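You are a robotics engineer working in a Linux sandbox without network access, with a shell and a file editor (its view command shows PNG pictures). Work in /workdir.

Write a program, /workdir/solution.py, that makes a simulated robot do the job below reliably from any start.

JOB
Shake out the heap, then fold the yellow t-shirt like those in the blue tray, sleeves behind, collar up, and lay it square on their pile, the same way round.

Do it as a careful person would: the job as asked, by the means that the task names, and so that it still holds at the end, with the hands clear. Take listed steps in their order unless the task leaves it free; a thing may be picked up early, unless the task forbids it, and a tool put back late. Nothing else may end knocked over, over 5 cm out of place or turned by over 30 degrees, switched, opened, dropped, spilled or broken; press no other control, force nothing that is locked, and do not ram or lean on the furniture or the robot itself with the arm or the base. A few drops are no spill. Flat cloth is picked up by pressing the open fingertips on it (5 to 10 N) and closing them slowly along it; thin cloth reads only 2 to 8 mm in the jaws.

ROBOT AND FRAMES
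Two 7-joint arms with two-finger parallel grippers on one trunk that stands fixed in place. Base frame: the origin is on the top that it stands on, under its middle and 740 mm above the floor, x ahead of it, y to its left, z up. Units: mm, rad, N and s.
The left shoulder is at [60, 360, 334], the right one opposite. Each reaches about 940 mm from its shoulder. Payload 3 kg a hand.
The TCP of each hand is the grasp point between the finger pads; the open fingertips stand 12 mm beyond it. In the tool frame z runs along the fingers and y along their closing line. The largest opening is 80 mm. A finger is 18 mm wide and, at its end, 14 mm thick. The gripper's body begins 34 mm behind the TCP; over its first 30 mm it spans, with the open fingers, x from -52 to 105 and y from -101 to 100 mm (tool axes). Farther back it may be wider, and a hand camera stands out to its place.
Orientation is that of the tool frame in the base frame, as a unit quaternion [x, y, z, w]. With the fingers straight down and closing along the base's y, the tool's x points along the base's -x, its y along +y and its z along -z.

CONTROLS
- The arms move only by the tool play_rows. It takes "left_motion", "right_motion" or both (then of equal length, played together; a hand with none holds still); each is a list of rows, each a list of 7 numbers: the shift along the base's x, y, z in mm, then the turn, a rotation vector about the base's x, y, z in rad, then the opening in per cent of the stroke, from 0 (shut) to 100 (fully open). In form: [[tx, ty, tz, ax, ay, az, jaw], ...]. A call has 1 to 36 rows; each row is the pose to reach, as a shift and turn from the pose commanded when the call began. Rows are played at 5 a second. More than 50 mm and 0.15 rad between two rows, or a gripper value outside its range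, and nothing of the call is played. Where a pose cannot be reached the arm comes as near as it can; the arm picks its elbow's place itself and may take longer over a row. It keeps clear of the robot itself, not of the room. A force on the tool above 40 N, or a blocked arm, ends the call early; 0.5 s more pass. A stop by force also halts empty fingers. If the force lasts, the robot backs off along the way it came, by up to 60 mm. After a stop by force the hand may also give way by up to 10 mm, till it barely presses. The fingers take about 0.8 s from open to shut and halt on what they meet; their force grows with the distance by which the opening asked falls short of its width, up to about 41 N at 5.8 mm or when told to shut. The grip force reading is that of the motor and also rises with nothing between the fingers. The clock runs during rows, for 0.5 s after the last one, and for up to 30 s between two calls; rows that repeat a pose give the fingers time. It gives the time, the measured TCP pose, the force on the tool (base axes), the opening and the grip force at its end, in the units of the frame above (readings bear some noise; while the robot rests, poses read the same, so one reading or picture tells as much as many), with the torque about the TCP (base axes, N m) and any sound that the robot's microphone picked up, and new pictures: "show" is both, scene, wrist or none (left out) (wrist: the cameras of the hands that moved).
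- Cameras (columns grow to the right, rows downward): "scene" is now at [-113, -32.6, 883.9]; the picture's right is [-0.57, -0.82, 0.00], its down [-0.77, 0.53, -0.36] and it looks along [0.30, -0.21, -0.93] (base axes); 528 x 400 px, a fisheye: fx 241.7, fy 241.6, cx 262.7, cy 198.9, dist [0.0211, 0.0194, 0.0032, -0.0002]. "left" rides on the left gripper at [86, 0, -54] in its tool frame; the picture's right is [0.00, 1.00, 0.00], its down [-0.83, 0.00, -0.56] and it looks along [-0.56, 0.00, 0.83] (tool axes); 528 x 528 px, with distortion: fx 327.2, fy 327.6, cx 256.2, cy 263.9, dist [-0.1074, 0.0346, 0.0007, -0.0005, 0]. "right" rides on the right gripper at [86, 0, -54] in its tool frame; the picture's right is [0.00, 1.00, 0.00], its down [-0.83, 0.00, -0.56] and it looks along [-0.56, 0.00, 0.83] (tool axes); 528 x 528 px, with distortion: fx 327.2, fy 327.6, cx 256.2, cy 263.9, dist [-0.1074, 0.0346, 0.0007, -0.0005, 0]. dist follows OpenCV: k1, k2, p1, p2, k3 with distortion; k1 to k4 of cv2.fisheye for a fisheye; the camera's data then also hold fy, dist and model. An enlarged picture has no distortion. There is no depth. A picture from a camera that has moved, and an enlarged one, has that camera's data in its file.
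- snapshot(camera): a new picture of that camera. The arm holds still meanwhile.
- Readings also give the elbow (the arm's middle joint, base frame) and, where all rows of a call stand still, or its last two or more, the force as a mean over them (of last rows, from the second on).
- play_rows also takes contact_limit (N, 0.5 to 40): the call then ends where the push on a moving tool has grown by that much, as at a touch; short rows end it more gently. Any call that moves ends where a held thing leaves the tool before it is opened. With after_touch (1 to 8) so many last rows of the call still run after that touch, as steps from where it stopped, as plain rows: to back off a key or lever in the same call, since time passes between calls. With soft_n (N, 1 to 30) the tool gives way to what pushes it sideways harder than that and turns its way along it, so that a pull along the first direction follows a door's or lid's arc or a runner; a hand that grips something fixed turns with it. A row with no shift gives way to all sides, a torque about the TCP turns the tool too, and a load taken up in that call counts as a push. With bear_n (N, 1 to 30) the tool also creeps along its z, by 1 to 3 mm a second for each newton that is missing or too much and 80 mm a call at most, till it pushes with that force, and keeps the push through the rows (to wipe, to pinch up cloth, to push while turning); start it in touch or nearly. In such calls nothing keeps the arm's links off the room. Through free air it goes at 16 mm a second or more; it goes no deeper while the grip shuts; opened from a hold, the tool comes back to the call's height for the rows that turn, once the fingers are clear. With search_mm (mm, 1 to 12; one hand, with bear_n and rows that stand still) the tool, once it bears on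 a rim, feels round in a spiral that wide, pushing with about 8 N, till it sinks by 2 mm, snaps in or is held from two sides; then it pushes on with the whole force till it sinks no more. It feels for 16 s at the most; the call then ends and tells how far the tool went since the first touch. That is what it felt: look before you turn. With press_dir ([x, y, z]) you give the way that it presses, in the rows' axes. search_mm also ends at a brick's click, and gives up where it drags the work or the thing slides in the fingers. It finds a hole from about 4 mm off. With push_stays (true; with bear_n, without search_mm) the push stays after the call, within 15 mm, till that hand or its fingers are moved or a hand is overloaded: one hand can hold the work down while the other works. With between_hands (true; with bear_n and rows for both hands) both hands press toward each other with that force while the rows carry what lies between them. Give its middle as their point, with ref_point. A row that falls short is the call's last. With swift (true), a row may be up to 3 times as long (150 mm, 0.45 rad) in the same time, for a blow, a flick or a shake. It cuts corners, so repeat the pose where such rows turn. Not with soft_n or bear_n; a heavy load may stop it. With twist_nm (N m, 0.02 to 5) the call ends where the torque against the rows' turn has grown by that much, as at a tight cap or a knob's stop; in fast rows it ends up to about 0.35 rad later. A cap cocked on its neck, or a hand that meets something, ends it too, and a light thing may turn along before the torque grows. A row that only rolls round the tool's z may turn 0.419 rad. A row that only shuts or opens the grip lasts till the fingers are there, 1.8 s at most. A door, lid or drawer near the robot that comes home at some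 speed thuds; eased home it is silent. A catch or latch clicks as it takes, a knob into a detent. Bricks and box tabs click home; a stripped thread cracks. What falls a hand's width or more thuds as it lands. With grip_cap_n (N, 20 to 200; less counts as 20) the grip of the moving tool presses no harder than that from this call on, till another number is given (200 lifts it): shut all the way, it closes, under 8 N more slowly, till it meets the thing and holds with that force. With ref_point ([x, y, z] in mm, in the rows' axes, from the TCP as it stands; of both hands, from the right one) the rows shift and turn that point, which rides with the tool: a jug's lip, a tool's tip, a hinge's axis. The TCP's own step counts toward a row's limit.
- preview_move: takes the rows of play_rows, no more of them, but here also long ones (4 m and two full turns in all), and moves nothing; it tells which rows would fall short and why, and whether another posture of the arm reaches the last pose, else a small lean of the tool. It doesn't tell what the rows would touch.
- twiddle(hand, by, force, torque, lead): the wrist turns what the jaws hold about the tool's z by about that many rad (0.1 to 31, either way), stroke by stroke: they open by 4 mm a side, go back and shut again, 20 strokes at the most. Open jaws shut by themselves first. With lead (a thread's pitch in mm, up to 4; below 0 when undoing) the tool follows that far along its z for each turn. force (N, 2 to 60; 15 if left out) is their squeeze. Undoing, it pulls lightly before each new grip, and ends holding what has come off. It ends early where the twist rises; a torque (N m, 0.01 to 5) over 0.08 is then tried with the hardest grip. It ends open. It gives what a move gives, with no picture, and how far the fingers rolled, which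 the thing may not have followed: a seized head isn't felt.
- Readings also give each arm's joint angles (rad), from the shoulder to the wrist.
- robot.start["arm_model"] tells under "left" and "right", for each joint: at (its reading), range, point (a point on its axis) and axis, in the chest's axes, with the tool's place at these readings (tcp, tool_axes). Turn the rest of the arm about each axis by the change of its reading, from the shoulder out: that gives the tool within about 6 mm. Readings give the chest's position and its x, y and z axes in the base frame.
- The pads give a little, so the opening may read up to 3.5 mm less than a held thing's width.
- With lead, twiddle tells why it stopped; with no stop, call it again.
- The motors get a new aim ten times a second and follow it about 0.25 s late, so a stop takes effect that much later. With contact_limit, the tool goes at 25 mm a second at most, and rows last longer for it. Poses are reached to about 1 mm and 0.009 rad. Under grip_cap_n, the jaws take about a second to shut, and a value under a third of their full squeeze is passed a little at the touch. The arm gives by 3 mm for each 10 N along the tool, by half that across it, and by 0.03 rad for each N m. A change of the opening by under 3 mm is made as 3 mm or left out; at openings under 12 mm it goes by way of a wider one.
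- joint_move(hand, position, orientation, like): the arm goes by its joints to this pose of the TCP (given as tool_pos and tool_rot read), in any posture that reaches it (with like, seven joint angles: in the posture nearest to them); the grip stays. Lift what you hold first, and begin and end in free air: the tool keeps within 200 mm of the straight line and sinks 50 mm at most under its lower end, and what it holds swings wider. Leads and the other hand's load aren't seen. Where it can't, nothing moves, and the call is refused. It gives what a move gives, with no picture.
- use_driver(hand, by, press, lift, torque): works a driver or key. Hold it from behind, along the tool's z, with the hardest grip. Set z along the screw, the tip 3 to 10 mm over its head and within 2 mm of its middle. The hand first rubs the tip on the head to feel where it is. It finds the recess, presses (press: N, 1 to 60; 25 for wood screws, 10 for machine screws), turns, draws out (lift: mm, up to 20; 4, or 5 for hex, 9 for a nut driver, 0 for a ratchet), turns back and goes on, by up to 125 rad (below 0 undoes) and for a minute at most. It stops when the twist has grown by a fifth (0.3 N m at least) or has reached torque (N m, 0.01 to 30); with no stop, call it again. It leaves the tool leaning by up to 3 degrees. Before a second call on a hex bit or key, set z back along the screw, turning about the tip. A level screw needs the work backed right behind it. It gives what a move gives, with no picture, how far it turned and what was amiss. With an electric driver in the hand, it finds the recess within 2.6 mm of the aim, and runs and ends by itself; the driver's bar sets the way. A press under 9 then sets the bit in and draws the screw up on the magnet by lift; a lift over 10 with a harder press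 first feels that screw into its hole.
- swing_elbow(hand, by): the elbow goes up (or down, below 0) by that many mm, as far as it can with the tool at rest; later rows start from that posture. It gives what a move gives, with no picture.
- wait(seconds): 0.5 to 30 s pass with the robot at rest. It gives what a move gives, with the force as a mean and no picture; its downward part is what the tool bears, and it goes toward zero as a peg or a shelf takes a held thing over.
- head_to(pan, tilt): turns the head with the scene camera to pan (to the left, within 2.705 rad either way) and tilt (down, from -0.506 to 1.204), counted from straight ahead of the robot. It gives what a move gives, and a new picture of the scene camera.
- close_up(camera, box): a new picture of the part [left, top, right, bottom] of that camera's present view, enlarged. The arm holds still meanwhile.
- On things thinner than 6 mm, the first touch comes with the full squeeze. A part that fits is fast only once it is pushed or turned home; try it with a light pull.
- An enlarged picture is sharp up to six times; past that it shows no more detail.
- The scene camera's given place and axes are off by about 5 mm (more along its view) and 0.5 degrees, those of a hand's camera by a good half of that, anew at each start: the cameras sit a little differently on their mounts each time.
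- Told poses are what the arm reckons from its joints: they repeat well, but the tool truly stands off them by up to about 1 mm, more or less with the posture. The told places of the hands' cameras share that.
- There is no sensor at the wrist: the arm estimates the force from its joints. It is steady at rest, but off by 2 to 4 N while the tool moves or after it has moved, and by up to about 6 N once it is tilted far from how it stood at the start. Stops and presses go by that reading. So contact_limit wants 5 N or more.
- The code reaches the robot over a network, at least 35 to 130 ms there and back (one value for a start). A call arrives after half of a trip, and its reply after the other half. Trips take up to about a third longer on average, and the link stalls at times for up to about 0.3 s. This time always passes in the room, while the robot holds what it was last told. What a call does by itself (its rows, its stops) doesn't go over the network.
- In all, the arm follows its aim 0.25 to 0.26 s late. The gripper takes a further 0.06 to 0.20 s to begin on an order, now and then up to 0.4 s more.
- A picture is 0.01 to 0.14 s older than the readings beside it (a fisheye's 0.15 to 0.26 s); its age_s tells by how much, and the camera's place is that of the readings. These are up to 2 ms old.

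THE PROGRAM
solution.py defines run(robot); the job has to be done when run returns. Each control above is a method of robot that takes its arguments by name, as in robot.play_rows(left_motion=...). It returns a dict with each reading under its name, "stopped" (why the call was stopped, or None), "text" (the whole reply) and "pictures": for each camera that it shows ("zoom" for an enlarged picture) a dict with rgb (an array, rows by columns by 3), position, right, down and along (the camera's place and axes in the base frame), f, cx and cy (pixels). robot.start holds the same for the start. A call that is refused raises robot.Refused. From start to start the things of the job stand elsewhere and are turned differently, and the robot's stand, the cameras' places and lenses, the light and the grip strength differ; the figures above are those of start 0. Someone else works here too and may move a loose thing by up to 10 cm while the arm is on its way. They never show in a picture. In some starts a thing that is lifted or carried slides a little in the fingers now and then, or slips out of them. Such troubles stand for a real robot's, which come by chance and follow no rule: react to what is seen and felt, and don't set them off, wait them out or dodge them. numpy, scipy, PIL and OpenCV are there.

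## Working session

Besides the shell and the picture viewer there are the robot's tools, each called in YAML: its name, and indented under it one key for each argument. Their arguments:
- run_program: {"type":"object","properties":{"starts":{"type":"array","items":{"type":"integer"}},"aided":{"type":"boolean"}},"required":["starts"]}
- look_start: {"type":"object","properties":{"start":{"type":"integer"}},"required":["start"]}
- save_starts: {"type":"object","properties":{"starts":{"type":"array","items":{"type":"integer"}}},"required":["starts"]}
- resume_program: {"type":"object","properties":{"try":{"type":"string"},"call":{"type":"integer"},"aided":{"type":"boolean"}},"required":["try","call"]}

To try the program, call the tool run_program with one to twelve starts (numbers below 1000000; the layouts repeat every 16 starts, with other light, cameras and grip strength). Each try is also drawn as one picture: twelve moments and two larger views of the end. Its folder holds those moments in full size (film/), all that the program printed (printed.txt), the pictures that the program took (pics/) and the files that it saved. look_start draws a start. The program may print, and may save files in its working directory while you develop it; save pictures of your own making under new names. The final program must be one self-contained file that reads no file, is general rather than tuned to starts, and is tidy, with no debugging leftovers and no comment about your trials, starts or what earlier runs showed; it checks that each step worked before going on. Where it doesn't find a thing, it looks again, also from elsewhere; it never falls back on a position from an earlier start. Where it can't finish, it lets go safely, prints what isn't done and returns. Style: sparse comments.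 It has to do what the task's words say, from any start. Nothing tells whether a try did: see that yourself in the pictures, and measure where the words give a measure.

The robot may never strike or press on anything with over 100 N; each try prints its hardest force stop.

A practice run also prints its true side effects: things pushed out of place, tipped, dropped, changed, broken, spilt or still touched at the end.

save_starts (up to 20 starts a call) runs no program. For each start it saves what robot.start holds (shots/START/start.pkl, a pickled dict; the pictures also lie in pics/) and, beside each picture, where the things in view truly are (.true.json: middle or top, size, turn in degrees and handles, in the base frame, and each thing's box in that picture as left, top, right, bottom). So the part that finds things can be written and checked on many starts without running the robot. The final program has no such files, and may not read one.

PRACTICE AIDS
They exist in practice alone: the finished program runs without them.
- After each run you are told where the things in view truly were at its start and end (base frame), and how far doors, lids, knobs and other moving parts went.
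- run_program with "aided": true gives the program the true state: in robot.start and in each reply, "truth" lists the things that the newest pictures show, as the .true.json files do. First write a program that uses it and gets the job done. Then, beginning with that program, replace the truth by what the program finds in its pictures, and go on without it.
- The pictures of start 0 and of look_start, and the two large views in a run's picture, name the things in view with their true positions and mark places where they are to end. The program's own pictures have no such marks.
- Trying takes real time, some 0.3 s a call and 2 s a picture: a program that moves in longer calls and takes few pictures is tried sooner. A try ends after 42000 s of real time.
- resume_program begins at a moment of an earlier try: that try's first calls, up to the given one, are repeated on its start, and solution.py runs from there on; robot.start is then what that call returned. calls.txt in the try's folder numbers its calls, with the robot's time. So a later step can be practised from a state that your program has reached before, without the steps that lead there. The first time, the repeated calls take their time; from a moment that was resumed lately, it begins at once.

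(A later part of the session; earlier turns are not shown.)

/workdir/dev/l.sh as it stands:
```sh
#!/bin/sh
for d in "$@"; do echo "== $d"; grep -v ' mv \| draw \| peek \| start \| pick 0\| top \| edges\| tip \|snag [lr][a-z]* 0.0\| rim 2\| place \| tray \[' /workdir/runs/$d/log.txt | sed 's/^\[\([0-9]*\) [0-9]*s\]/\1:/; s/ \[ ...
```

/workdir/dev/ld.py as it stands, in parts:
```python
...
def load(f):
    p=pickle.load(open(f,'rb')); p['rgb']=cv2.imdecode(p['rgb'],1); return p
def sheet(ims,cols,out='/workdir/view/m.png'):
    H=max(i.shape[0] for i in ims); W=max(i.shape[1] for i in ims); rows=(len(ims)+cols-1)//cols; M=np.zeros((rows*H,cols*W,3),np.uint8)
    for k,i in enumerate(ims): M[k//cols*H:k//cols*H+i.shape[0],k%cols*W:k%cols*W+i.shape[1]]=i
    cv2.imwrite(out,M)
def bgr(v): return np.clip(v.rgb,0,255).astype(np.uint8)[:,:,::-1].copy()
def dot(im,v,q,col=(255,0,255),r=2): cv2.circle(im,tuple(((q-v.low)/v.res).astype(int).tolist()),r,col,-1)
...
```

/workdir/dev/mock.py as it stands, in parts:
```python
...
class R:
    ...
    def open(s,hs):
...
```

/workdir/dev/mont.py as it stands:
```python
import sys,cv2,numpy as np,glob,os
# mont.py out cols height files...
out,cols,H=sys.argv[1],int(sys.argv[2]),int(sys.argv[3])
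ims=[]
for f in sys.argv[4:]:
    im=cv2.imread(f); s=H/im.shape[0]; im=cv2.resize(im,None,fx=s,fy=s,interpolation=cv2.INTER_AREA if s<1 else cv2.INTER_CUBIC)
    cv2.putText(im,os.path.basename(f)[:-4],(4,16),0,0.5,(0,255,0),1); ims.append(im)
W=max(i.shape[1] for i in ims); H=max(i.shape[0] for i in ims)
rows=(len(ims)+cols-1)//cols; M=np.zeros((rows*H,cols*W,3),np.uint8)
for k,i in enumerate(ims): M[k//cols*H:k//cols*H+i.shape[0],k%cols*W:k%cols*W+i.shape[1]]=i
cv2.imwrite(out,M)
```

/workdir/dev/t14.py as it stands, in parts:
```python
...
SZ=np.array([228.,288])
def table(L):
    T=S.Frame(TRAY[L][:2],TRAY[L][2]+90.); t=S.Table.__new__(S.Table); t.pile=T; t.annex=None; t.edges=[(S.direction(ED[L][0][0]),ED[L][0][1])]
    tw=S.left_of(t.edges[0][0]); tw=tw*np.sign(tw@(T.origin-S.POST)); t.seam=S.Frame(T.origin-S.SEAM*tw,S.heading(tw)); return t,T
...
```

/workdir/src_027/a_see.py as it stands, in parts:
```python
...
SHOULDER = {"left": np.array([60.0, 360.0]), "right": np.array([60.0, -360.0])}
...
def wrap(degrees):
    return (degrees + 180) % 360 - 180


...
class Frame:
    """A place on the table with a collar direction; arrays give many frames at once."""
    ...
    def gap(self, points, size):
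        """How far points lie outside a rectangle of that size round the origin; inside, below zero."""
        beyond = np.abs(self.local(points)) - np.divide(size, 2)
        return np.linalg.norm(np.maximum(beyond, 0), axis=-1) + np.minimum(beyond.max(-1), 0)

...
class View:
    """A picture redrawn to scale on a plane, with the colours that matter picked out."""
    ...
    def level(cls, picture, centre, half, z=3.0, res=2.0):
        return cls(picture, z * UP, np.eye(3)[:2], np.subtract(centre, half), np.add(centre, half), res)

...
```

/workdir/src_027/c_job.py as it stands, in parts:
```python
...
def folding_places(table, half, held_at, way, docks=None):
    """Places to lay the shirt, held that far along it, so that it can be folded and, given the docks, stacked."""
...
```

```bash
cd /workdir; N=200 W=110 dev/l.sh 027_start80 027_start79
```

```text
== 027_start80
7: pile [551. 159.] 137 [182. 221.] 0 |9: ASIDE [array([666., 39.]), array([ 450., -177.]), array([ 334., -294.])]|12: set 0 of 16 False|12: slide tray right 0 [558. -6. 20. -44.] [ 673. -122. 20. -44.]|21: set 0 of 16 False|21: slide tray right 0 [ 673. -122. 20. -44.] [ 458. -338. 20. -44.]|30: tray off [168. 0.] -0.4|33: set 0 of 16 False|33: slide tray right 0 [ 612. -208. 20. 46.] [ 496. -328. 20. 46.]|41: tray off [0. 6.] -0.7|44: A 26404 False None yoke 0.34/0.50 []|44: grips []|44: set NONE of 0|47: set 0 of 4 False|62: length 409|75: A 60848 False None yoke 0.48/0.70 ['12.4/233', '17.9/382']|75: grips ['side 16.4', 'side 22.0']|78: set 0 of 2 False|81: gaps [2.3, 2.9]|90: laid side|92: A 86324 True None yoke 0.51/0.67 ['7.3/253', '7.8/365']|92: grips ['side 15.5', 'side 15.8', 'side 20.5']|96: set 0 of 3 False|99: gaps [3.8, 3.4]|108: laid side|111: A 86420 True None yoke 0.58/0.72 ['2.5/265']|111: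 grips ['side 10.8']|115: set 0 of 1 False|118: gaps [4.3, 4.0]|127: laid side|131: A 89028 True None yoke 0.57/0.71 ['1.5/275']|131: grips ['hem 4.2']|136: set 0 of 1 False|139: gaps [3.4, 4.0]|141: face 0|149: laid hem|151: A 90140 False None yoke 0.49/0.65 ['3.6/303', '4.5/338']|151: grips ['side 7.6', 'side 8.5', 'side 15.7']|154: set 0 of 3 False|157: gaps [4.3, 3.8]|166: laid side|169: A 88008 True None yoke 0.50/0.64 ['5.4/296']|169: grips ['side 13.7']|174: set 0 of 1 False|177: gaps [3.8, 3.6]|186: laid side|190: A 91768 True None yoke 0.54/0.70 ['3.5/275', '6.6/307']|190: grips ['side 12.0', 'side 14.7']|195: set 0 of 2 False|198: gaps [4.0, 4.3]|207: laid side|211: A 99244 True None yoke 0.56/0.72 ['1.6/278']|211: grips ['hem 4.7']|216: set 0 of 1 False|219: gaps [3.8, 4.1]|221: face 0|229: laid hem|231: A 94312 False None yoke 0.57/0.76 ['3.9/300', '6.0/329']|231: grips ['side 7.9', 'side 10.3']|234: set 0 of 5 False|237: gaps [6.5]|251: length 391|259: length 406|270: A 56140 False None yoke 0.37/0.43 ['3.8/278', '7.5/370']|270: grips ['side 7.8', 'side 11.6']|274: set 0 of 2 False|277: gaps [3.8, 3.4]|286: laid side|290: A 91068 True None yoke 0.50/0.65 ['1.8/282', '7.2/254']|290: grips ['hem 4.1', 'side 15.3']|295: set 0 of 2 False|298: gaps [4.3, 3.1]|300: face 0|305: QUIT|
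== 027_start79
8: pile [527. 112.] 132 [183. 222.] 1 |10: ASIDE [array([591., 40.]), array([ 394., -149.]), array([ 288., -251.])]|13: set 0 of 16 False|13: slide tray left 0 [ 551. -59. 20. -139.] [ 616. -127. 20. -139.]|22: set 0 of 16 False|22: slide tray right 34 [ 584. -125. 20. -49.] [ 387. -314. 20. -49.]|31: tray off [155. 7.] -1.0|34: set 0 of 16 False|34: slide tray right 0 [ 561. -196. 20. 40.] [ 449. -300. 20. 41.]|42: tray off [4. 1.] -1.1|45: A 25984 False None yoke 0.32/0.47 []|45: grips []|45: set NONE of 0|48: set 0 of 4 False|63: length 445|74: A 80216 False None yoke 0.61/0.73 ['5.0/304', '11.0/228']|74: grips ['shoulders 0.0', 'side 9.9', 'side 15.0', 'side 16.1']|78: set 0 of 4 False|81: gaps [4.2, 4.2]|83: face 0|91: laid shoulders|94: A 120840 False match 0.44 short 35 sleeves 220 yoke 0.63/0.75 ['1.9/288', '5.0/335']|94: grips ['hem 5.6', 'side 10.2', 'side 10.6', 'shoulders 12.1']|97: set 0 of 4 False|100: gaps [2.7, 3.0]|102: face 3076|110: laid hem|114: A 135064 False match 0.77 short 15 sleeves 185 yoke 0.57/0.76 ['0.6/305', '4.6/361']|114: grips ['side 11.7', 'side 11.8', 'side 15.4', 'side 15.6']|120: set 0 of 4 False|123: gaps [2.3, 2.3]|132: laid side|136: A 130900 True match 0.57 short 26 sleeves 207 yoke 0.63/0.85 ['0.6/294', '4.8/337']|136: grips ['shoulders 0.0', 'hem 5.5', 'side 15.4', 'side 17.8']|139: set 0 of 4 False|142: gaps [3.0, 3.0]|144: face 3208|152: laid shoulders|154: A 125740 False match 0.63 short 74 sleeves 235 yoke 0.39/0.44 ['0.4/310', '4.4/324']|154: grips ['hem 2.4', 'hem 8.6', 'side 10.1', 'side 12.8']|157: set 0 of 4 False|160: gaps [3.4, 3.0]|162: face 0|170: laid hem|173: A 137624 False match 0.81 short 21 sleeves 214 yoke 0.58/0.71 ['0.3/301', '4.4/351']|173: grips ['side 14.6', 'side 14.6', 'hem 15.5', 'hem 20.9']|178: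 set 0 of 4 False|181: gaps [1.9, 3.4]|190: laid side|193: A 128524 False match 0.49 short 40 sleeves 198 yoke 0.63/0.72 ['3.8/278', '5.1/269']|193: grips ['shoulders 0.0', 'hem 5.8', 'side 14.5', 'side 17.2']|199: set 0 of 4 False|202: gaps [2.7, 2.7]|204: face 0|212: laid shoulders|216: A 141048 False match 0.79 short 18 sleeves 233 yoke 0.79/0.86 ['3.3/296', '5.3/321']|216: effort 12011 slide 0|217: effort 138 slide 0|220: set 0 of 2 False|223: gaps [2.7, 2.7]|228: half -16.0 -6.0 0.0 intact 18.0 v -433.0 -1.0 [-2. 2.] 1|228: effort 12058 slide 0|232: set 0 of 2 False|235: gaps [1.9, 2.7]|240: strip [193. 432.] 0.88|240: profile [(-95, 82), (-96, 85), (-96, 86), (-94, 90), (-88, 95), (-97, 93)] v -435 -2|240: effort 31828 slide 30|243: set 0 of 6 False|246: gaps [5.3, 2.3]|252: pile [ 296. -241.] 142 [180. 219.] 0 |255: parcel [225. 210.] 0.82 [ -8. -13.] at [358. -32.] -116 2200|255: REJECTED parcel|255: A 38596 True None yoke 0.36/0.53 []|255: grips []|255: set NONE of 0|258: set 0 of 6 False|261: gaps [6.8]|275: length 457|287: A 87240 True None yoke 0.71/0.81 ['5.6/310', '9.7/324']|287: grips ['shoulders 0.0', 'side 11.8', 'side 13.7', 'side 15.2']|290: set 0 of 4 False|293: gaps [4.6, 4.2]|295: face 2900|303: laid shoulders|305: A 112800 False match 0.45 short 87 sleeves 193 yoke 0.45/0.56 ['1.9/303', '7.6/273']|305: grips ['hem 3.9', 'side 12.5', 'side 14.1', 'side 16.6']|308: set 0 of 4 False|311: gaps [3.4, 3.4]|313: face 0|314: QUIT|
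```

```bash
cd /workdir; cat > dev/t17.py <<'E'
import glob,re
for f in sorted(glob.glob('/workdir/runs/0[12]*_start*/log.txt')):
    n=f.split('/')[-2]
    if int(n[:3])<17: continue
    out=[]
    for l in open(f):
        if m:=re.search(r'\] length (\d+)',l): out.append('L'+m[1])
        elif m:=re.search(r'shirt area (\d+) (\w+)',l): out.append('%d%s'%(int(m[1])/1000,'*' if m[2]=='True' else ''))
        elif m:=re.search(r'\] laid (\w+)',l): out.append(m[1][:2])
        elif '] half ' in l: out.append('FOLD')
        elif 'SETBACK' in l: out.append('SB')
    if out: print(n,' '.join(out))
E
python3 dev/t17.py
```

```text
019_start17 29 L438 92* si 117 si 123 si 133 si 140 si 143 si 145 si 146 L455 112
019_start18 27 L448 86 si 113* si 112* si 120* he 115 SB 114 si 119* he 133 sh 142
019_start19 28 L419 67* si 117* he 108 he 113 he 111 he 111 he 111 he 111 L485 83
019_start20 29 L439 74* si 105* si 132* SB 24 L451 105* si 139* si 140* si 139* si 139*
019_start21 27 L471 69 si 136* he 144 FOLD 33* L370 L436 74* si 124 si 133 he 132
019_start24 28 L420 67 si 99 si 141* he 117 he 118 SB 118 he 118 SB 117 he 120 he 121 L411
019_start25 28 L400 L408 63 SB 27 L434 88 SB SB SB
019_start28 29 L321 L416 76 si 126 si 127 si 127 si 135 he 129 he 128 sh 137 FOLD
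019_start39 29 L435 69* si 101 he 143 FOLD SB 37* L469 117* he 143 FOLD SB
019_start42 29 L404 83 si 114 he 101 he 106 SB 25 L453 110 he 146 FOLD SB SB SB
019_start45 28 L452 108 si 146 he 142 he 139 FOLD SB SB SB 64 L409 61 SB
019_start46 27 L438 75* si 97 he 132 he 134 FOLD SB SB SB 34* L441 60 SB
021_start48 29 L430 68 si 109* he 100* si 114* si 121* si 126* SB 128* SB 128* si 122* SB 124* SB 124* si 112 SB
021_start49 26 L443 48 si 92* sh 123 si 144 sh 145 FOLD SB
021_start50 28 L418 48 si 123 he 142 FOLD 113 he 134 SB 134 SB 134 si 128* sh 130 he 137 FOLD SB SB SB
021_start51 28 L448 73* si 110* sh 139 FOLD
021_start52 28 L422 94 sh 138 he 148 FOLD SB
021_start53 28 L404 71* si 137* sh 133 si 145 sh 147 FOLD SB SB SB 76 L392 L418 71 si 128 sh 144
021_start55 28 L413 55* SB 20 L490 111* sh 142 FOLD
021_start57 29 L431 75 si 121 sh 148 FOLD
021_start58 29 L412 72 si 139 SB 139 SB 139 he 132 si 130 he 136 sh 150 FOLD
021_start60 28 L470 72 si 103* he 143 SB 108 si 124 sh 142 FOLD SB
021_start61 29 L452 81 si 115* sh 142 FOLD
021_start63 27 L404 SB SB SB SB SB
022_start2 SB
022_start5 SB SB
022_start9 SB SB
025_start65 30 L454 93 sh 149 FOLD
025_start66 29 L446 86 sh 127 he 135 sh 152 FOLD 43* si 77* si 84 sh 147 FOLD SB 37* L425 63* si 123*
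025_start67 28 SB 26 L422 73 si 142* sh 135 FOLD SB 35* L418 112* he 141 FOLD
025_start68 28 L402 53* SB 51* si 119 sh 145 FOLD SB SB 20* L426 88 si 119* he 133 sh 141 FOLD SB SB
025_start69 28 L445 88* sh 142 FOLD
025_start70 28 L466 107* sh 129 he 139 FOLD
025_start71 27 L433 76* si 96 he 148 FOLD
025_start72 28 L432 64 si 135* sh 143 he 140 FOLD
025_start73 28 L419 52 si 134 sh 141 FOLD SB SB SB SB SB
025_start75 27 L429 56* si 67* si 139* sh 142 he 139 sh 144 FOLD SB 38* L481 92 sh 125 si 134* sh 140 FOLD
025_start77 28 SB 24 L364 L430 95* sh 142 FOLD
025_start78 29 L454 86 si 120* sh 148 FOLD
027_start76 28 L444 82 si 134* sh 122 he 137 FOLD
027_start79 25 L445 80 sh 120 he 135 si 130* sh 125 he 137 si 128 sh 141 FOLD 38* L457 87* sh 112
027_start80 26 L409 60 si 86* si 86* si 89* he 90 si 88* si 91* si 99* he 94 L391 L406 56 si 91*
027_start81 29 L443 90 si 126 sh 147 FOLD SB 23* L405 76* si 145* sh 146 FOLD SB
027_start82 27 L449 62* si 118* si 124* sh 138 SB 31 L374 L434 68 si 100* L441 88* sh 122 he 138 FOLD
027_start83 27 L470 82 si 114* si 118* he 126 sh 137 FOLD
027_start84 27 L429 81 si 117* he 126 sh 142 FOLD
027_start85 27 L454 87 sh 126 he 141 FOLD
027_start87 28 L401 53* si 112 si 139* sh 139 FOLD
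027_start88 27 L422 88 sh 126 he 132 FOLD
027_start89 27 L438 63* si 93 he 141 FOLD
027_start91 28 L426 82 si 99 he 150 FOLD SB
```

```bash
cd /workdir; ls runs/027_start79 | tr '\n' ' ' | cut -c1-1500; echo; cat dev/t14.py; cat dev/t16.py
```

```text
calls.txt d01_tray.png d02_tray.png d03_tray.png d04_state.png d05_hang.png d06_hang.png d07_held.png d08_state.png d09_edge.png d10_face.png d11_held.png d12_state.png d13_edge.png d14_face.png d15_held.png d16_state.png d17_edge.png d18_held.png d19_state.png d20_edge.png d21_face.png d22_held.png d23_state.png d24_edge.png d25_face.png d26_held.png d27_state.png d28_edge.png d29_held.png d30_state.png d31_edge.png d32_face.png d33_held.png d34_state.png d35_side.png d36_side.png d37_strip.png d38_parcel.png d39_state.png d40_hang.png d41_hang.png d42_held.png d43_state.png d44_edge.png d45_face.png d46_held.png d47_state.png d48_edge.png d49_face.png film film.png k006_pile.pkl k008_pile.pkl k010_scene.pkl k031_pile.pkl k042_pile.pkl k045_shirt.pkl k071_snag.pkl k072_snag.pkl k074_shirt.pkl k090_snag.pkl k091_snag.pkl k094_shirt.pkl k109_snag.pkl k110_snag.pkl k114_shirt.pkl k131_snag.pkl k132_snag.pkl k136_shirt.pkl k151_snag.pkl k152_snag.pkl k154_shirt.pkl k169_snag.pkl k170_snag.pkl k173_shirt.pkl k189_snag.pkl k190_snag.pkl k193_shirt.pkl k211_snag.pkl k212_snag.pkl k216_shirt.pkl k228_shirt.pkl k240_shirt.pkl k252_pile.pkl k255_shirt.pkl k283_snag.pkl k284_snag.pkl k287_shirt.pkl k302_snag.pkl k303_snag.pkl k305_shirt.pkl log.txt pics printed.txt solution.py 

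from ld import *
import time
S.note=lambda *a:None
ED={0:[(-46,506),(44,416)],1:[(46,538),(-44,609)],2:[(-46,402),(43,765)],3:[(46,545),(-44,513)],4:[(44,525),(-46,507)],5:[(-45,515),(44,757)],6:[(-46,522),(43,756)],7:[(0,718),(89,663)],8:[(44,542),(-45,507)],9:[(-45,470),(44,803)],10:[(-1,718),(89,461)],11:[(45,534),(-45,508)],12:[(44,542),(-46,503)],13:[(-1,714),(89,454)],14:[(0,702),(90,552)],15:[(-46,458),(43,378)]}
SZ=np.array([228.,288])
def table(L):
    T=S.Frame(TRAY[L][:2],TRAY[L][2]+90.); t=S.Table.__new__(S.Table); t.pile=T; t.annex=None; t.edges=[(S.direction(ED[L][0][0]),ED[L][0][1])]
    tw=S.left_of(t.edges[0][0]); tw=tw*np.sign(tw@(T.origin-S.POST)); t.seam=S.Frame(T.origin-S.SEAM*tw,S.heading(tw)); return t,T
def plot(t,T,docks,c,s,name,extra=()):
    s1=s[None]
    fin=[S.cross_fold_cost(t,s1,k)[0]+docks.stacking_cost(S.parcel_from(s1,k))[0] for k in S.SLIDES]; k=S.SLIDES[int(np.argmin(fin))]; P=S.parcel_from(s1,k); cs=docks.costs_for(P)[:,0]; d=np.argmin(cs); D=docks.frames[d]
    t0=time.time(); pk=S.parking_places(t,docks,P[0]); t0=time.time()-t0
    print(name,'cost %d'%c,s.origin.round(),int(S.wrap(s.angle)),'side %d cross %d slide %d dock %d (%d) at'%(S.side_fold_cost(t,s1)[0],S.cross_fold_cost(t,s1,k)[0],k,cs[d],docks.costs[d]),D.origin.round(),int(S.wrap(D.angle)),'park %d'%pk[0][0],pk[0][1].origin.round(),int(S.wrap(pk[0][1].angle)),'%.1f'%t0)
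    im=np.zeros((215,250,3),np.uint8); px=lambda q:(int(125-q[1]/5.5),int(195-q[0]/5.5))
    g=np.stack(np.meshgrid((125-np.arange(250))*5.5,(195-np.arange(215))*5.5)[::-1],-1); im[t.inside(g)>0]=(60,80,100); im[t.from_robot(g)<0]=(120,120,120)
    def box(F,w,l,c):
        cv2.polylines(im,[np.array([px(F.world(u*w/2,v*l/2)) for u,v in((1,1),(1,-1),(-1,-1),(-1,1))])],True,c); cv2.line(im,px(F.origin),px(F.world(0,l/2)),c)
    box(T,228,288,(255,150,0)); box(D,228,288,(255,255,0)); box(P[0],190,225,(255,255,255))
    if pk[0][0]<cs[d]: box(pk[0][1],190,225,(255,0,255))
    for f in extra: box(f,228,288,(0,0,255))
    cv2.polylines(im,[np.array([px(s.world(u,v)) for u,v in S.SHIRT])],True,(0,200,255))
    cv2.putText(im,'%s %d'%(name,c),(3,12),0,.45,(0,255,0),1); return im
if __name__=='__main__':
    ims=[]
    for L in [int(a) for a in sys.argv[1:]] or (1,3,4,8,11,12,2,5,6,9,7,10,13,14,0,15):
        t,T=table(L); t0=time.time()
        c0=[int(S.folding_places(t,135,-70,w)[0][0][0]) for w in (1,-1)]; t1=time.time(); aside=[]
        if min(c0)>S.CRAMPED:
            t.annex=(SZ[1]/2+110,S.SEAM+SZ[0]/2+10); aside=S.way_aside(t,T,SZ); home=T; T=aside[-1]; t.pile=T; aside=[home,aside[0]]
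        t2=time.time(); docks=S.Docks(t,T,SZ); t3=time.time()
        print('L',L,'nostack',c0,'times %.1f %.1f'%(t1-t0,t3-t2),[f.origin.round() for f in aside+[T]])
        for way in (1,-1):
            t0=time.time(); pl,depth=S.folding_places(t,135,-70,way,docks); c,f,side=pl[0]; t0=time.time()-t0
            ims.append(plot(t,T,docks,c,S.Frame(f.world(0,70),f.angle),'L%d w%d'%(L,way),aside))
        print('   t %.1f'%t0)
    sheet([cv2.resize(i,None,fx=1.6,fy=1.6) for i in ims],4) if sys.argv[1:] else sheet(ims,8)
from t14 import *
from multiprocessing import Pool
def setup(L,turn,inset):
    t,T=table(L); t.annex=(SZ[1]/2+110,S.SEAM+SZ[0]/2+10)
    out,off=t.edges[0]; e=T.origin+(off-inset-T.origin@out)*out
    st=S.Frame(e-np.arange(0.,700,5)[:,None]*t.seam.along,np.full(140,T.angle+turn))
    clear=np.min([st.gap(f,SZ) for f in (S.POST,*S.SHOULDER.values())],0)>122
    G=st[np.cumprod(clear).sum()-1]; t.pile=G; return t,G
def job(a):
    t,G=setup(*a); r=[S.folding_places(t,135,-70,w)[0][0] for w in (1,-1)]
    grip=min(c for c,_,_ in S.rim_grips(G,SZ,G))
    return a,G.origin.round().tolist(),int(grip),[(int(c),f.world(0,70).round().tolist(),int(S.wrap(f.angle))) for c,f,_ in r]
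if __name__=='__main__':
    for L in (15,0):
        R=Pool(2).map(job,[(L,tn,i) for tn in (-67,-45,-22,0,22,45,67,90) for i in (55,85)])
        for r in sorted(R,key=lambda r:r[3][0][0]+r[3][1][0])[:9]: print(r)
```

```bash
cd /workdir; cd dev; python3 t14.py 15 0 2>&1 | cut -c1-200; cd ..; ls view | head -20; python3 dev/mont.py view/m.png 4 330 runs/027_start79/d{12,16,23,27,34,37,38,47}_*.png
```

```text
L 15 nostack [173565, 156871] times 0.6 0.1 [array([531., 117.]), array([589.,  57.]), array([ 280., -242.])]
L15 w1 cost 51752 [535. 261.] 60 side 3119 cross 19630 slide 0 dock 98886 (97608) at [ 280. -242.] 132 park 12919 [500. 200.] 150 1.6
L15 w-1 cost 39633 [219. -15.] -150 side 10142 cross 9552 slide 0 dock 40251 (2325) at [ 440. -100.] 72 park 10930 [500. 200.] -45 1.5
   t 1.5
L 0 nostack [93949, 79409] times 0.6 0.1 [array([550., 160.]), array([654.,  53.]), array([ 319., -270.])]
L0 w1 cost 22243 [ 440. -130.] -90 side 1544 cross 4656 slide 0 dock 4948 (1875) at [ 440. -130.] 92 park 6569 [590. 140.] 135 1.5
L0 w-1 cost 16857 [306. 225.] 140 side 315 cross 5098 slide 0 dock 75860 (1875) at [ 440. -130.] 92 park 6618 [530. 170.] -40 1.5
   t 1.5
m.png
m2.png
o.png
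scenes0.png
scenes1.png
```

View /workdir/view/m.png

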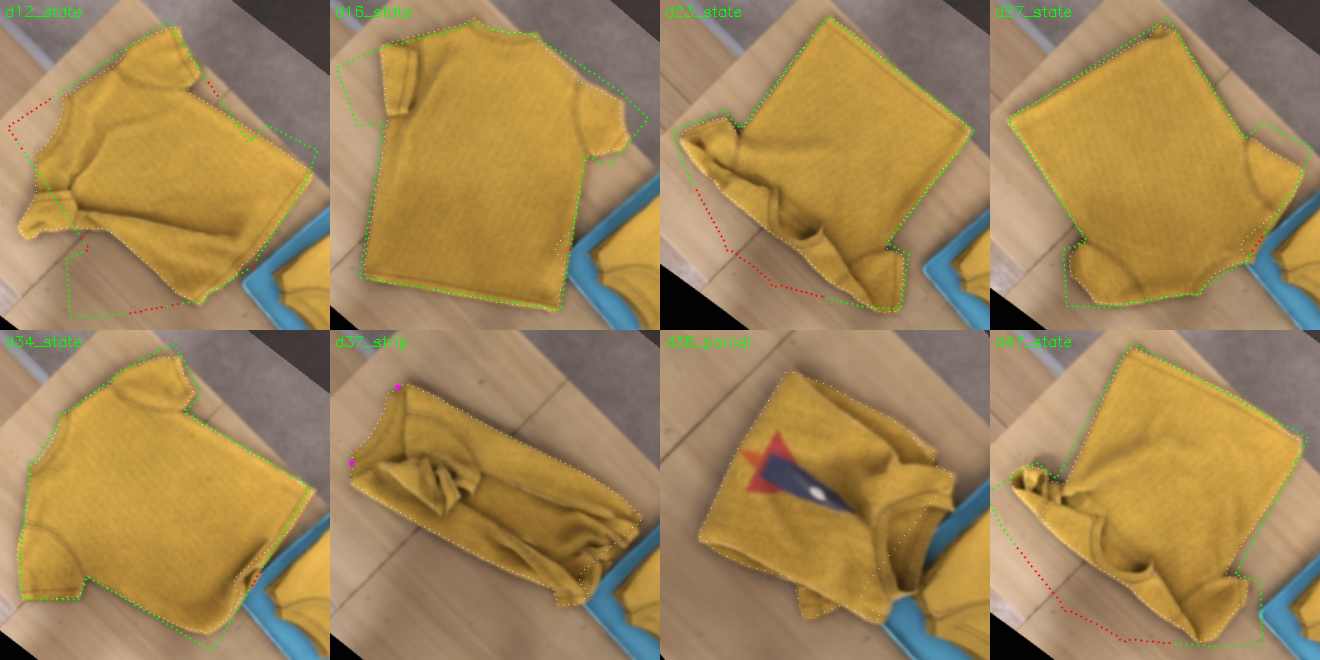

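```bash
cd /workdir; grep -n "def sheet" -A8 dev/ld.py; grep " place " runs/027_start79/log.txt | cut -c1-120
```

```text
5:def sheet(ims,cols,out='/workdir/view/m.png'):
6-    H=max(i.shape[0] for i in ims); W=max(i.shape[1] for i in ims); rows=(len(ims)+cols-1)//cols; M=np.zeros((rows*H,cols*W,3),np.uint8)
7-    for k,i in enumerate(ims): M[k//cols*H:k//cols*H+i.shape[0],k%cols*W:k%cols*W+i.shape[1]]=i
8-    cv2.imwrite(out,M)
9-def bgr(v): return np.clip(v.rgb,0,255).astype(np.uint8)[:,:,::-1].copy()
10-def dot(im,v,q,col=(255,0,255),r=2): cv2.circle(im,tuple(((q-v.low)/v.res).astype(int).tolist()),r,col,-1)
11-TRAY={0:(550,160,47),1:(479,-511,-43),2:(747,453,47),3:(410,-444,-44),4:(406,-439,-46),5:(803,395,46),6:(820,360,47),7:(489,753,91),8:(420,-425,-41),9:(835,428,43),10:(509,543,93),11:(392,-452,-44),12:(354,-483,-43),13:(525,535,89),14:(421,648,93),15:(531,117,42)}
12-def blob_of(e):
13-    v=S.View.level(load(e['f']),e['c'],(400,400)); F=S.Frame(e['tray'][:2],e['tray'][2]+90)
[10 13s] place [(176942, 360, -200, -70), (204539, 400, -180, -30)]
[10 13s] place [(145251, 180, -20, 150), (168180, 220, 20, 140)]
[64 85s] place [(2401, 320, 160, 150), (5667, 300, 100, 150)]
[83 110s] place [(57379, 500, 200, 60), (63999, 440, 220, 80)]
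[102 138s] place [(32347, 240, 80, 170), (38846, 200, 40, -170)]
[124 179s] place [(7800, 320, 200, 140), (12133, 580, 200, 50)]
[144 211s] place [(36031, 340, 160, 140), (41421, 300, 0, -150)]
[162 239s] place [(52513, 580, 180, 30), (53277, 600, -40, -40)]
[182 269s] place [(7160, 320, 200, 140), (11204, 580, 200, 50)]
[204 305s] place [(55115, 500, 200, 60), (60705, 440, 220, 80)]
[276 419s] place [(559, 340, 140, 150), (6861, 300, 100, 160)]
[295 444s] place [(36111, 340, 160, 140), (43697, 280, 20, -150)]
[313 470s] place [(50522, 580, 200, 40), (53573, 600, -40, -40)]
```

```bash
cd /workdir; grep "^\[14[0-9] \|^\[15[0-4] " runs/027_start79/log.txt | cut -c1-250; python3 dev/mont.py view/m.png 4 330 runs/027_start79/d{20,21,22,23,44,45,46,47}_*.png
```

```text
[140 205s]   mv 4387 l [498, 277, 17] F[0, 0, 2] g34.2 q[0.3, 0.4, -0.1, 2.5, 0.3, 0.3, -1.0] e(-182,-59) r [680, 49, 17] F[1, -1, 1] g34.6 q[0.4, 1.1, 0.3, 1.1, -0.3, 1.0, -1.5] e(-304,-147)
[141 207s]   mv 4504 l [487, 269, 15] F[2, 0, 6] g5.3 q[0.3, 0.4, -0.1, 2.5, 0.3, 0.3, -0.9] e(-182,-61) r [670, 41, 14] F[0, -2, 7] g5.3 q[0.4, 1.1, 0.3, 1.3, -0.3, 0.9, -1.5] e(-299,-142)
[142 209s]   mv 4551 l [486, 268, 20] F[0, -1, -1] g3.0 q[0.3, 0.4, -0.1, 2.5, 0.3, 0.3, -0.9] e(-179,-61) r [669, 41, 18] F[0, -2, 0] g3.0 q[0.4, 1.1, 0.3, 1.2, -0.3, 0.9, -1.5] e(-299,-140)
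[142 209s] gaps [3.0, 3.0]
[143 211s]   mv 4656 l [540, 149, 505] F[0, -1, 0] g3.0 q[0.6, -0.2, -0.2, 1.8, 0.1, 1.4, -1.2] e(-26,-2) r [539, -149, 505] F[0, -1, 0] g3.0 q[0.0, -0.2, 0.3, 1.8, 0.2, 1.4, -1.3] e(-35,-24)
[144 211s] face 3208
[144 211s] place [(36031, 340, 160, 140), (41421, 300, 0, -150)]
[145 211s] pick 0 of 10
[146 215s]   mv 4812 l [724, 33, 447] F[-2, 0, 0] g3.0 q[0.6, 0.5, -0.2, 1.1, 0.1, 1.3, -1.8] e(-214,-107) r [532, -196, 446] F[1, 0, 1] g3.0 q[-0.0, -0.2, 0.3, 2.0, 0.1, 1.3, -0.6] e(-27,-26)
[147 218s]   mv 4936 l [724, 32, 445] F[0, -1, 1] g3.0 q[0.6, 0.5, -0.2, 1.1, 0.1, 1.3, -1.9] e(-214,-109) r [533, -195, 446] F[1, -2, 2] g3.0 q[-0.0, -0.2, 0.3, 2.0, 0.1, 1.3, -0.6] e(-26,-26)
[148 218s] peek 22 held cent=[637,-75,301] corn=[[494,-253,396],[764,65,404],[709,93,371],[482,-242,380]] own_=[[701,66,88],[550,-187,82],[494,-253,396],[753,87,375]] neck=[655,-92,383] top_=448 [(298, -244, 35, 50)]
[149 222s]   mv 5127 l [436, 273, 25] F[0, 0, 1] g3.0 q[0.5, 0.3, -0.2, 2.7, 0.2, 0.3, -2.2] e(-166,-67) r [245, 45, 24] F[0, 0, 2] g3.0 q[0.6, 0.5, 0.4, 2.5, -0.6, 0.3, 0.7] e(-210,-147)
[150 224s]   mv 5200 l [436, 275, 98] F[0, 0, -2] g44.1 q[0.5, 0.1, -0.3, 2.7, 0.1, 0.5, -2.1] e(-92,-30) r [244, 48, 99] F[1, -1, 1] g44.1 q[0.5, 0.2, 0.6, 2.5, -0.3, 0.5, 0.5] e(-147,-105)
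[151 224s] snag left 0.0
[152 224s] snag right 0.0
[152 224s] laid shoulders
[153 227s]   mv 5215 l [456, 64, 544] F[1, -1, 0] g44.1 q[0.5, 0.0, 0.1, 1.4, -0.0, 2.0, 0.0] e(-93,-55) r [520, -401, 380] F[-1, -1, -1] g44.1 q[-0.1, -0.3, 0.0, 2.3, 0.0, 1.2, -0.6] e(4,-5)
[154 227s] shirt area 125740 False match 0.63 short 74 sleeves 235 yoke 0.39/0.44 ['0.4/310', '4.4/324']
[154 227s] draw 23 state cent=[439,98,5] corn=[[515,-157,3],[710,92,2],[498,348,10],[201,-18,11]] own_=[[710,92,2],[515,-157,3],[201,-18,11],[498,348,10]] neck=[379,143,6] top_=41
[154 227s] grips ['hem 2.4', 'hem 8.6', 'side 10.1', 'side 12.8']
```

View /workdir/view/m.png

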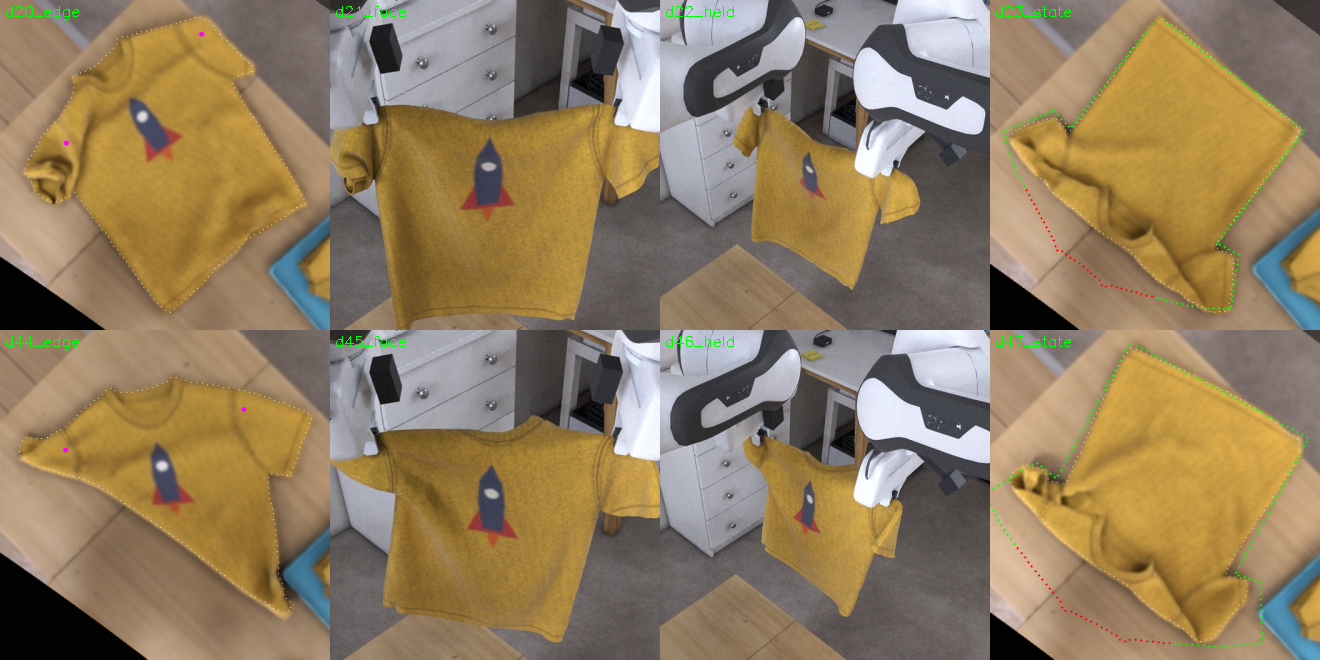

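```bash
cd /workdir/dev; cat > t18.py <<'E'
from ld import *
ims=[]
for r in ('027_start79','027_start80'):
    import glob
    f=glob.glob(f'/workdir/runs/{r}/k0*_scene.pkl')[0]
    v=S.View.level(load(f),(400,100),(600,750),z=0,res=2.2)
    im=bgr(v)
    for q in (S.POST,*S.SHOULDER.values()): dot(im,v,q,(0,255,0),4)
    for x in range(0,1001,200):
        for y in range(-600,801,200): dot(im,v,np.array([x,y]),(255,0,255),1)
    ims.append(np.ascontiguousarray(np.rot90(im)[:,::-1]))
sheet(ims,2)
E
python3 t18.py
```

```text
(no output)
```

View /workdir/view/m.png

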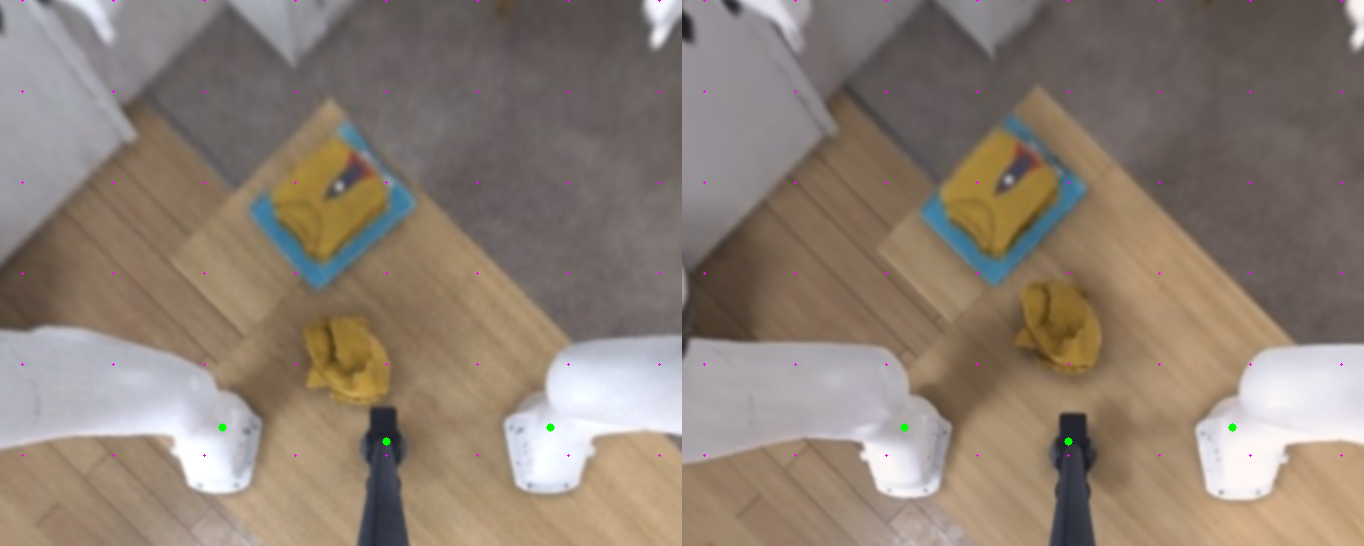

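```bash
cd /workdir; grep "peek\|tray off" runs/027_start79/log.txt | sed 's/cent=.*top_=[0-9]*//' | cut -c1-130; grep "^\[4[4-9] \|^\[6[4-9] \|^\[7[0-2] " runs/027_start79/log.txt | grep " mv " | sed 's/q\[[^]]*\] e([^)]*)//g' | cut -c1-130
```

```text
[18 23s] peek 1 tray  [(592, 43, 6, 42), (593, 48, 35, 43), (586, 54, 14, 41)]
[27 36s] peek 2 tray  [(396, -148, 6, 40), (391, -135, 14, 39), (398, -143, 35, 41)]
[31 42s] tray off [155.   7.] -1.0 [(398, -143, 35, 41), (391, -136, 14, 39), (396, -148, 6, 40)]
[39 50s] peek 3 tray  [(285, -251, 6, 40), (286, -246, 35, 41), (280, -238, 14, 39)]
[42 53s] tray off [4. 1.] -1.1 [(286, -246, 35, 41), (279, -239, 14, 39), (284, -251, 6, 40)]
[54 69s] peek 5 hang  [(286, -246, 35, 41), (279, -239, 14, 39), (284, -251, 6, 40)]
[62 78s] peek 6 hang  [(286, -246, 35, 41), (279, -239, 14, 39), (284, -251, 6, 40)]
[68 90s] peek 7 held  [(286, -246, 35, 41), (279, -239, 14, 39), (284, -251, 6, 40)]
[87 116s] peek 11 held  [(286, -246, 35, 41)]
[106 142s] peek 15 held  [(293, -244, 35, 45), (284, -239, 14, 43), (284, -251, 6, 40)]
[128 184s] peek 18 held  [(298, -244, 35, 50), (284, -240, 14, 47), (284, -251, 6, 40)]
[148 218s] peek 22 held  [(298, -244, 35, 50)]
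[166 245s] peek 26 held  [(298, -244, 35, 50), (284, -240, 14, 47), (284, -251, 6, 40)]
[186 273s] peek 29 held  [(284, -240, 14, 47), (298, -244, 35, 50), (284, -251, 6, 40)]
[208 311s] peek 33 held  [(298, -244, 35, 50)]
[266 404s] peek 40 hang  [(291, -244, 35, 52), (277, -241, 14, 49), (278, -251, 6, 42)]
[274 413s] peek 41 hang  [(291, -244, 35, 52), (277, -241, 14, 49), (278, -251, 6, 42)]
[280 423s] peek 42 held  [(291, -244, 35, 52), (277, -241, 14, 49), (278, -251, 6, 42)]
[299 451s] peek 46 held  [(291, -244, 35, 52), (277, -241, 14, 49), (278, -251, 6, 42)]
[44 58s]   mv 247 r [204, 94, 544] F[1, -1, 1] g15.6 
[47 60s]   mv 259 l [196, 88, 152] F[-1, 0, 2] g47.9  r [520, -400, 380] F[0, 0, 1] g15.6 
[49 64s]   mv 400 l [197, 89, 62] F[1, -1, 1] g4.6 
[64 85s]   mv 1297 l [540, 228, 505] F[0, 0, 0] g3.8  r [540, -228, 505] F[1, -1, 2] g2.7 
[66 87s]   mv 1442 l [711, 199, 390] F[-1, -2, -1] g3.8  r [483, -198, 390] F[-1, 0, -1] g2.7 
[67 90s]   mv 1580 l [711, 196, 390] F[2, -1, 0] g3.8  r [484, -198, 390] F[0, -3, 1] g2.7 
[69 93s]   mv 1713 l [434, 358, 24] F[0, -2, 1] g3.8  r [204, -38, 24] F[1, -1, 2] g2.7 
[70 95s]   mv 1763 l [435, 357, 99] F[2, 0, 1] g43.7  r [206, -38, 98] F[1, -1, -2] g44.5 
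```

```bash
cd /workdir/dev; cat > t19.py <<'E'
from t14 import *
from multiprocessing import Pool
def setup(L,turn,inset,wide,long):
    t,T=table(L); t.annex=(SZ[1]/2+110+wide,S.SEAM+SZ[0]/2+10+long)
    out,off=t.edges[0]; e=T.origin+(off-inset-T.origin@out)*out
    st=S.Frame(e-np.arange(0.,700,5)[:,None]*t.seam.along,np.full(140,T.angle+turn))
    clear=np.min([st.gap(f,SZ) for f in (S.POST,*S.SHOULDER.values())],0)>122
    G=st[np.cumprod(clear).sum()-1]; t.pile=G; return t,G
def job(a):
    t,G=setup(*a); r=[S.folding_places(t,h,at,w)[0][0] for h,at in ((135,-70),(150,-398)) for w in (1,-1)]
    return a,G.origin.round().tolist(),[(int(c/1000),f.origin.round().astype(int).tolist(),int(S.wrap(f.angle))) for c,f,_ in r]
if __name__=='__main__':
    for r in Pool(2).map(job,[(15,tn,i,w,l) for tn,i in ((0,90),(-22,55),(0,55)) for w,l in ((0,0),(70,0),(70,45))]): print(r)
E
python3 t19.py
```

```text
((15, 0, 90, 0, 0), [276.0, -245.0], [(40, [500, 200], 60), (28, [280, 20], -150), (40, [580, 200], 40), (28, [240, 100], 170)])
((15, 0, 90, 70, 0), [276.0, -245.0], [(36, [500, 200], 60), (25, [320, 180], 140), (40, [580, 200], 40), (25, [240, 120], 160)])
((15, 0, 90, 70, 45), [276.0, -245.0], [(27, [440, -40], -90), (17, [340, 200], 140), (28, [600, 220], 40), (20, [260, 140], 160)])
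((15, -22, 55, 0, 0), [286.0, -284.0], [(35, [500, 200], 60), (20, [280, 0], -150), (33, [600, 160], 30), (25, [220, 80], 170)])
((15, -22, 55, 70, 0), [286.0, -284.0], [(31, [500, 200], 60), (20, [280, 0], -150), (32, [580, 180], 30), (24, [240, 120], 160)])
((15, -22, 55, 70, 45), [286.0, -284.0], [(27, [480, -40], -80), (16, [300, 20], -150), (22, [600, 180], 30), (20, [260, 140], 160)])
((15, 0, 55, 0, 0), [300.0, -270.0], [(36, [500, 200], 60), (23, [300, 0], -150), (36, [580, 180], 30), (26, [220, 80], 170)])
((15, 0, 55, 70, 0), [300.0, -270.0], [(33, [500, 200], 60), (23, [300, 0], -150), (35, [580, 180], 30), (25, [240, 120], 160)])
((15, 0, 55, 70, 45), [300.0, -270.0], [(27, [440, -40], -90), (17, [340, 200], 140), (24, [600, 180], 30), (20, [260, 140], 160)])
```

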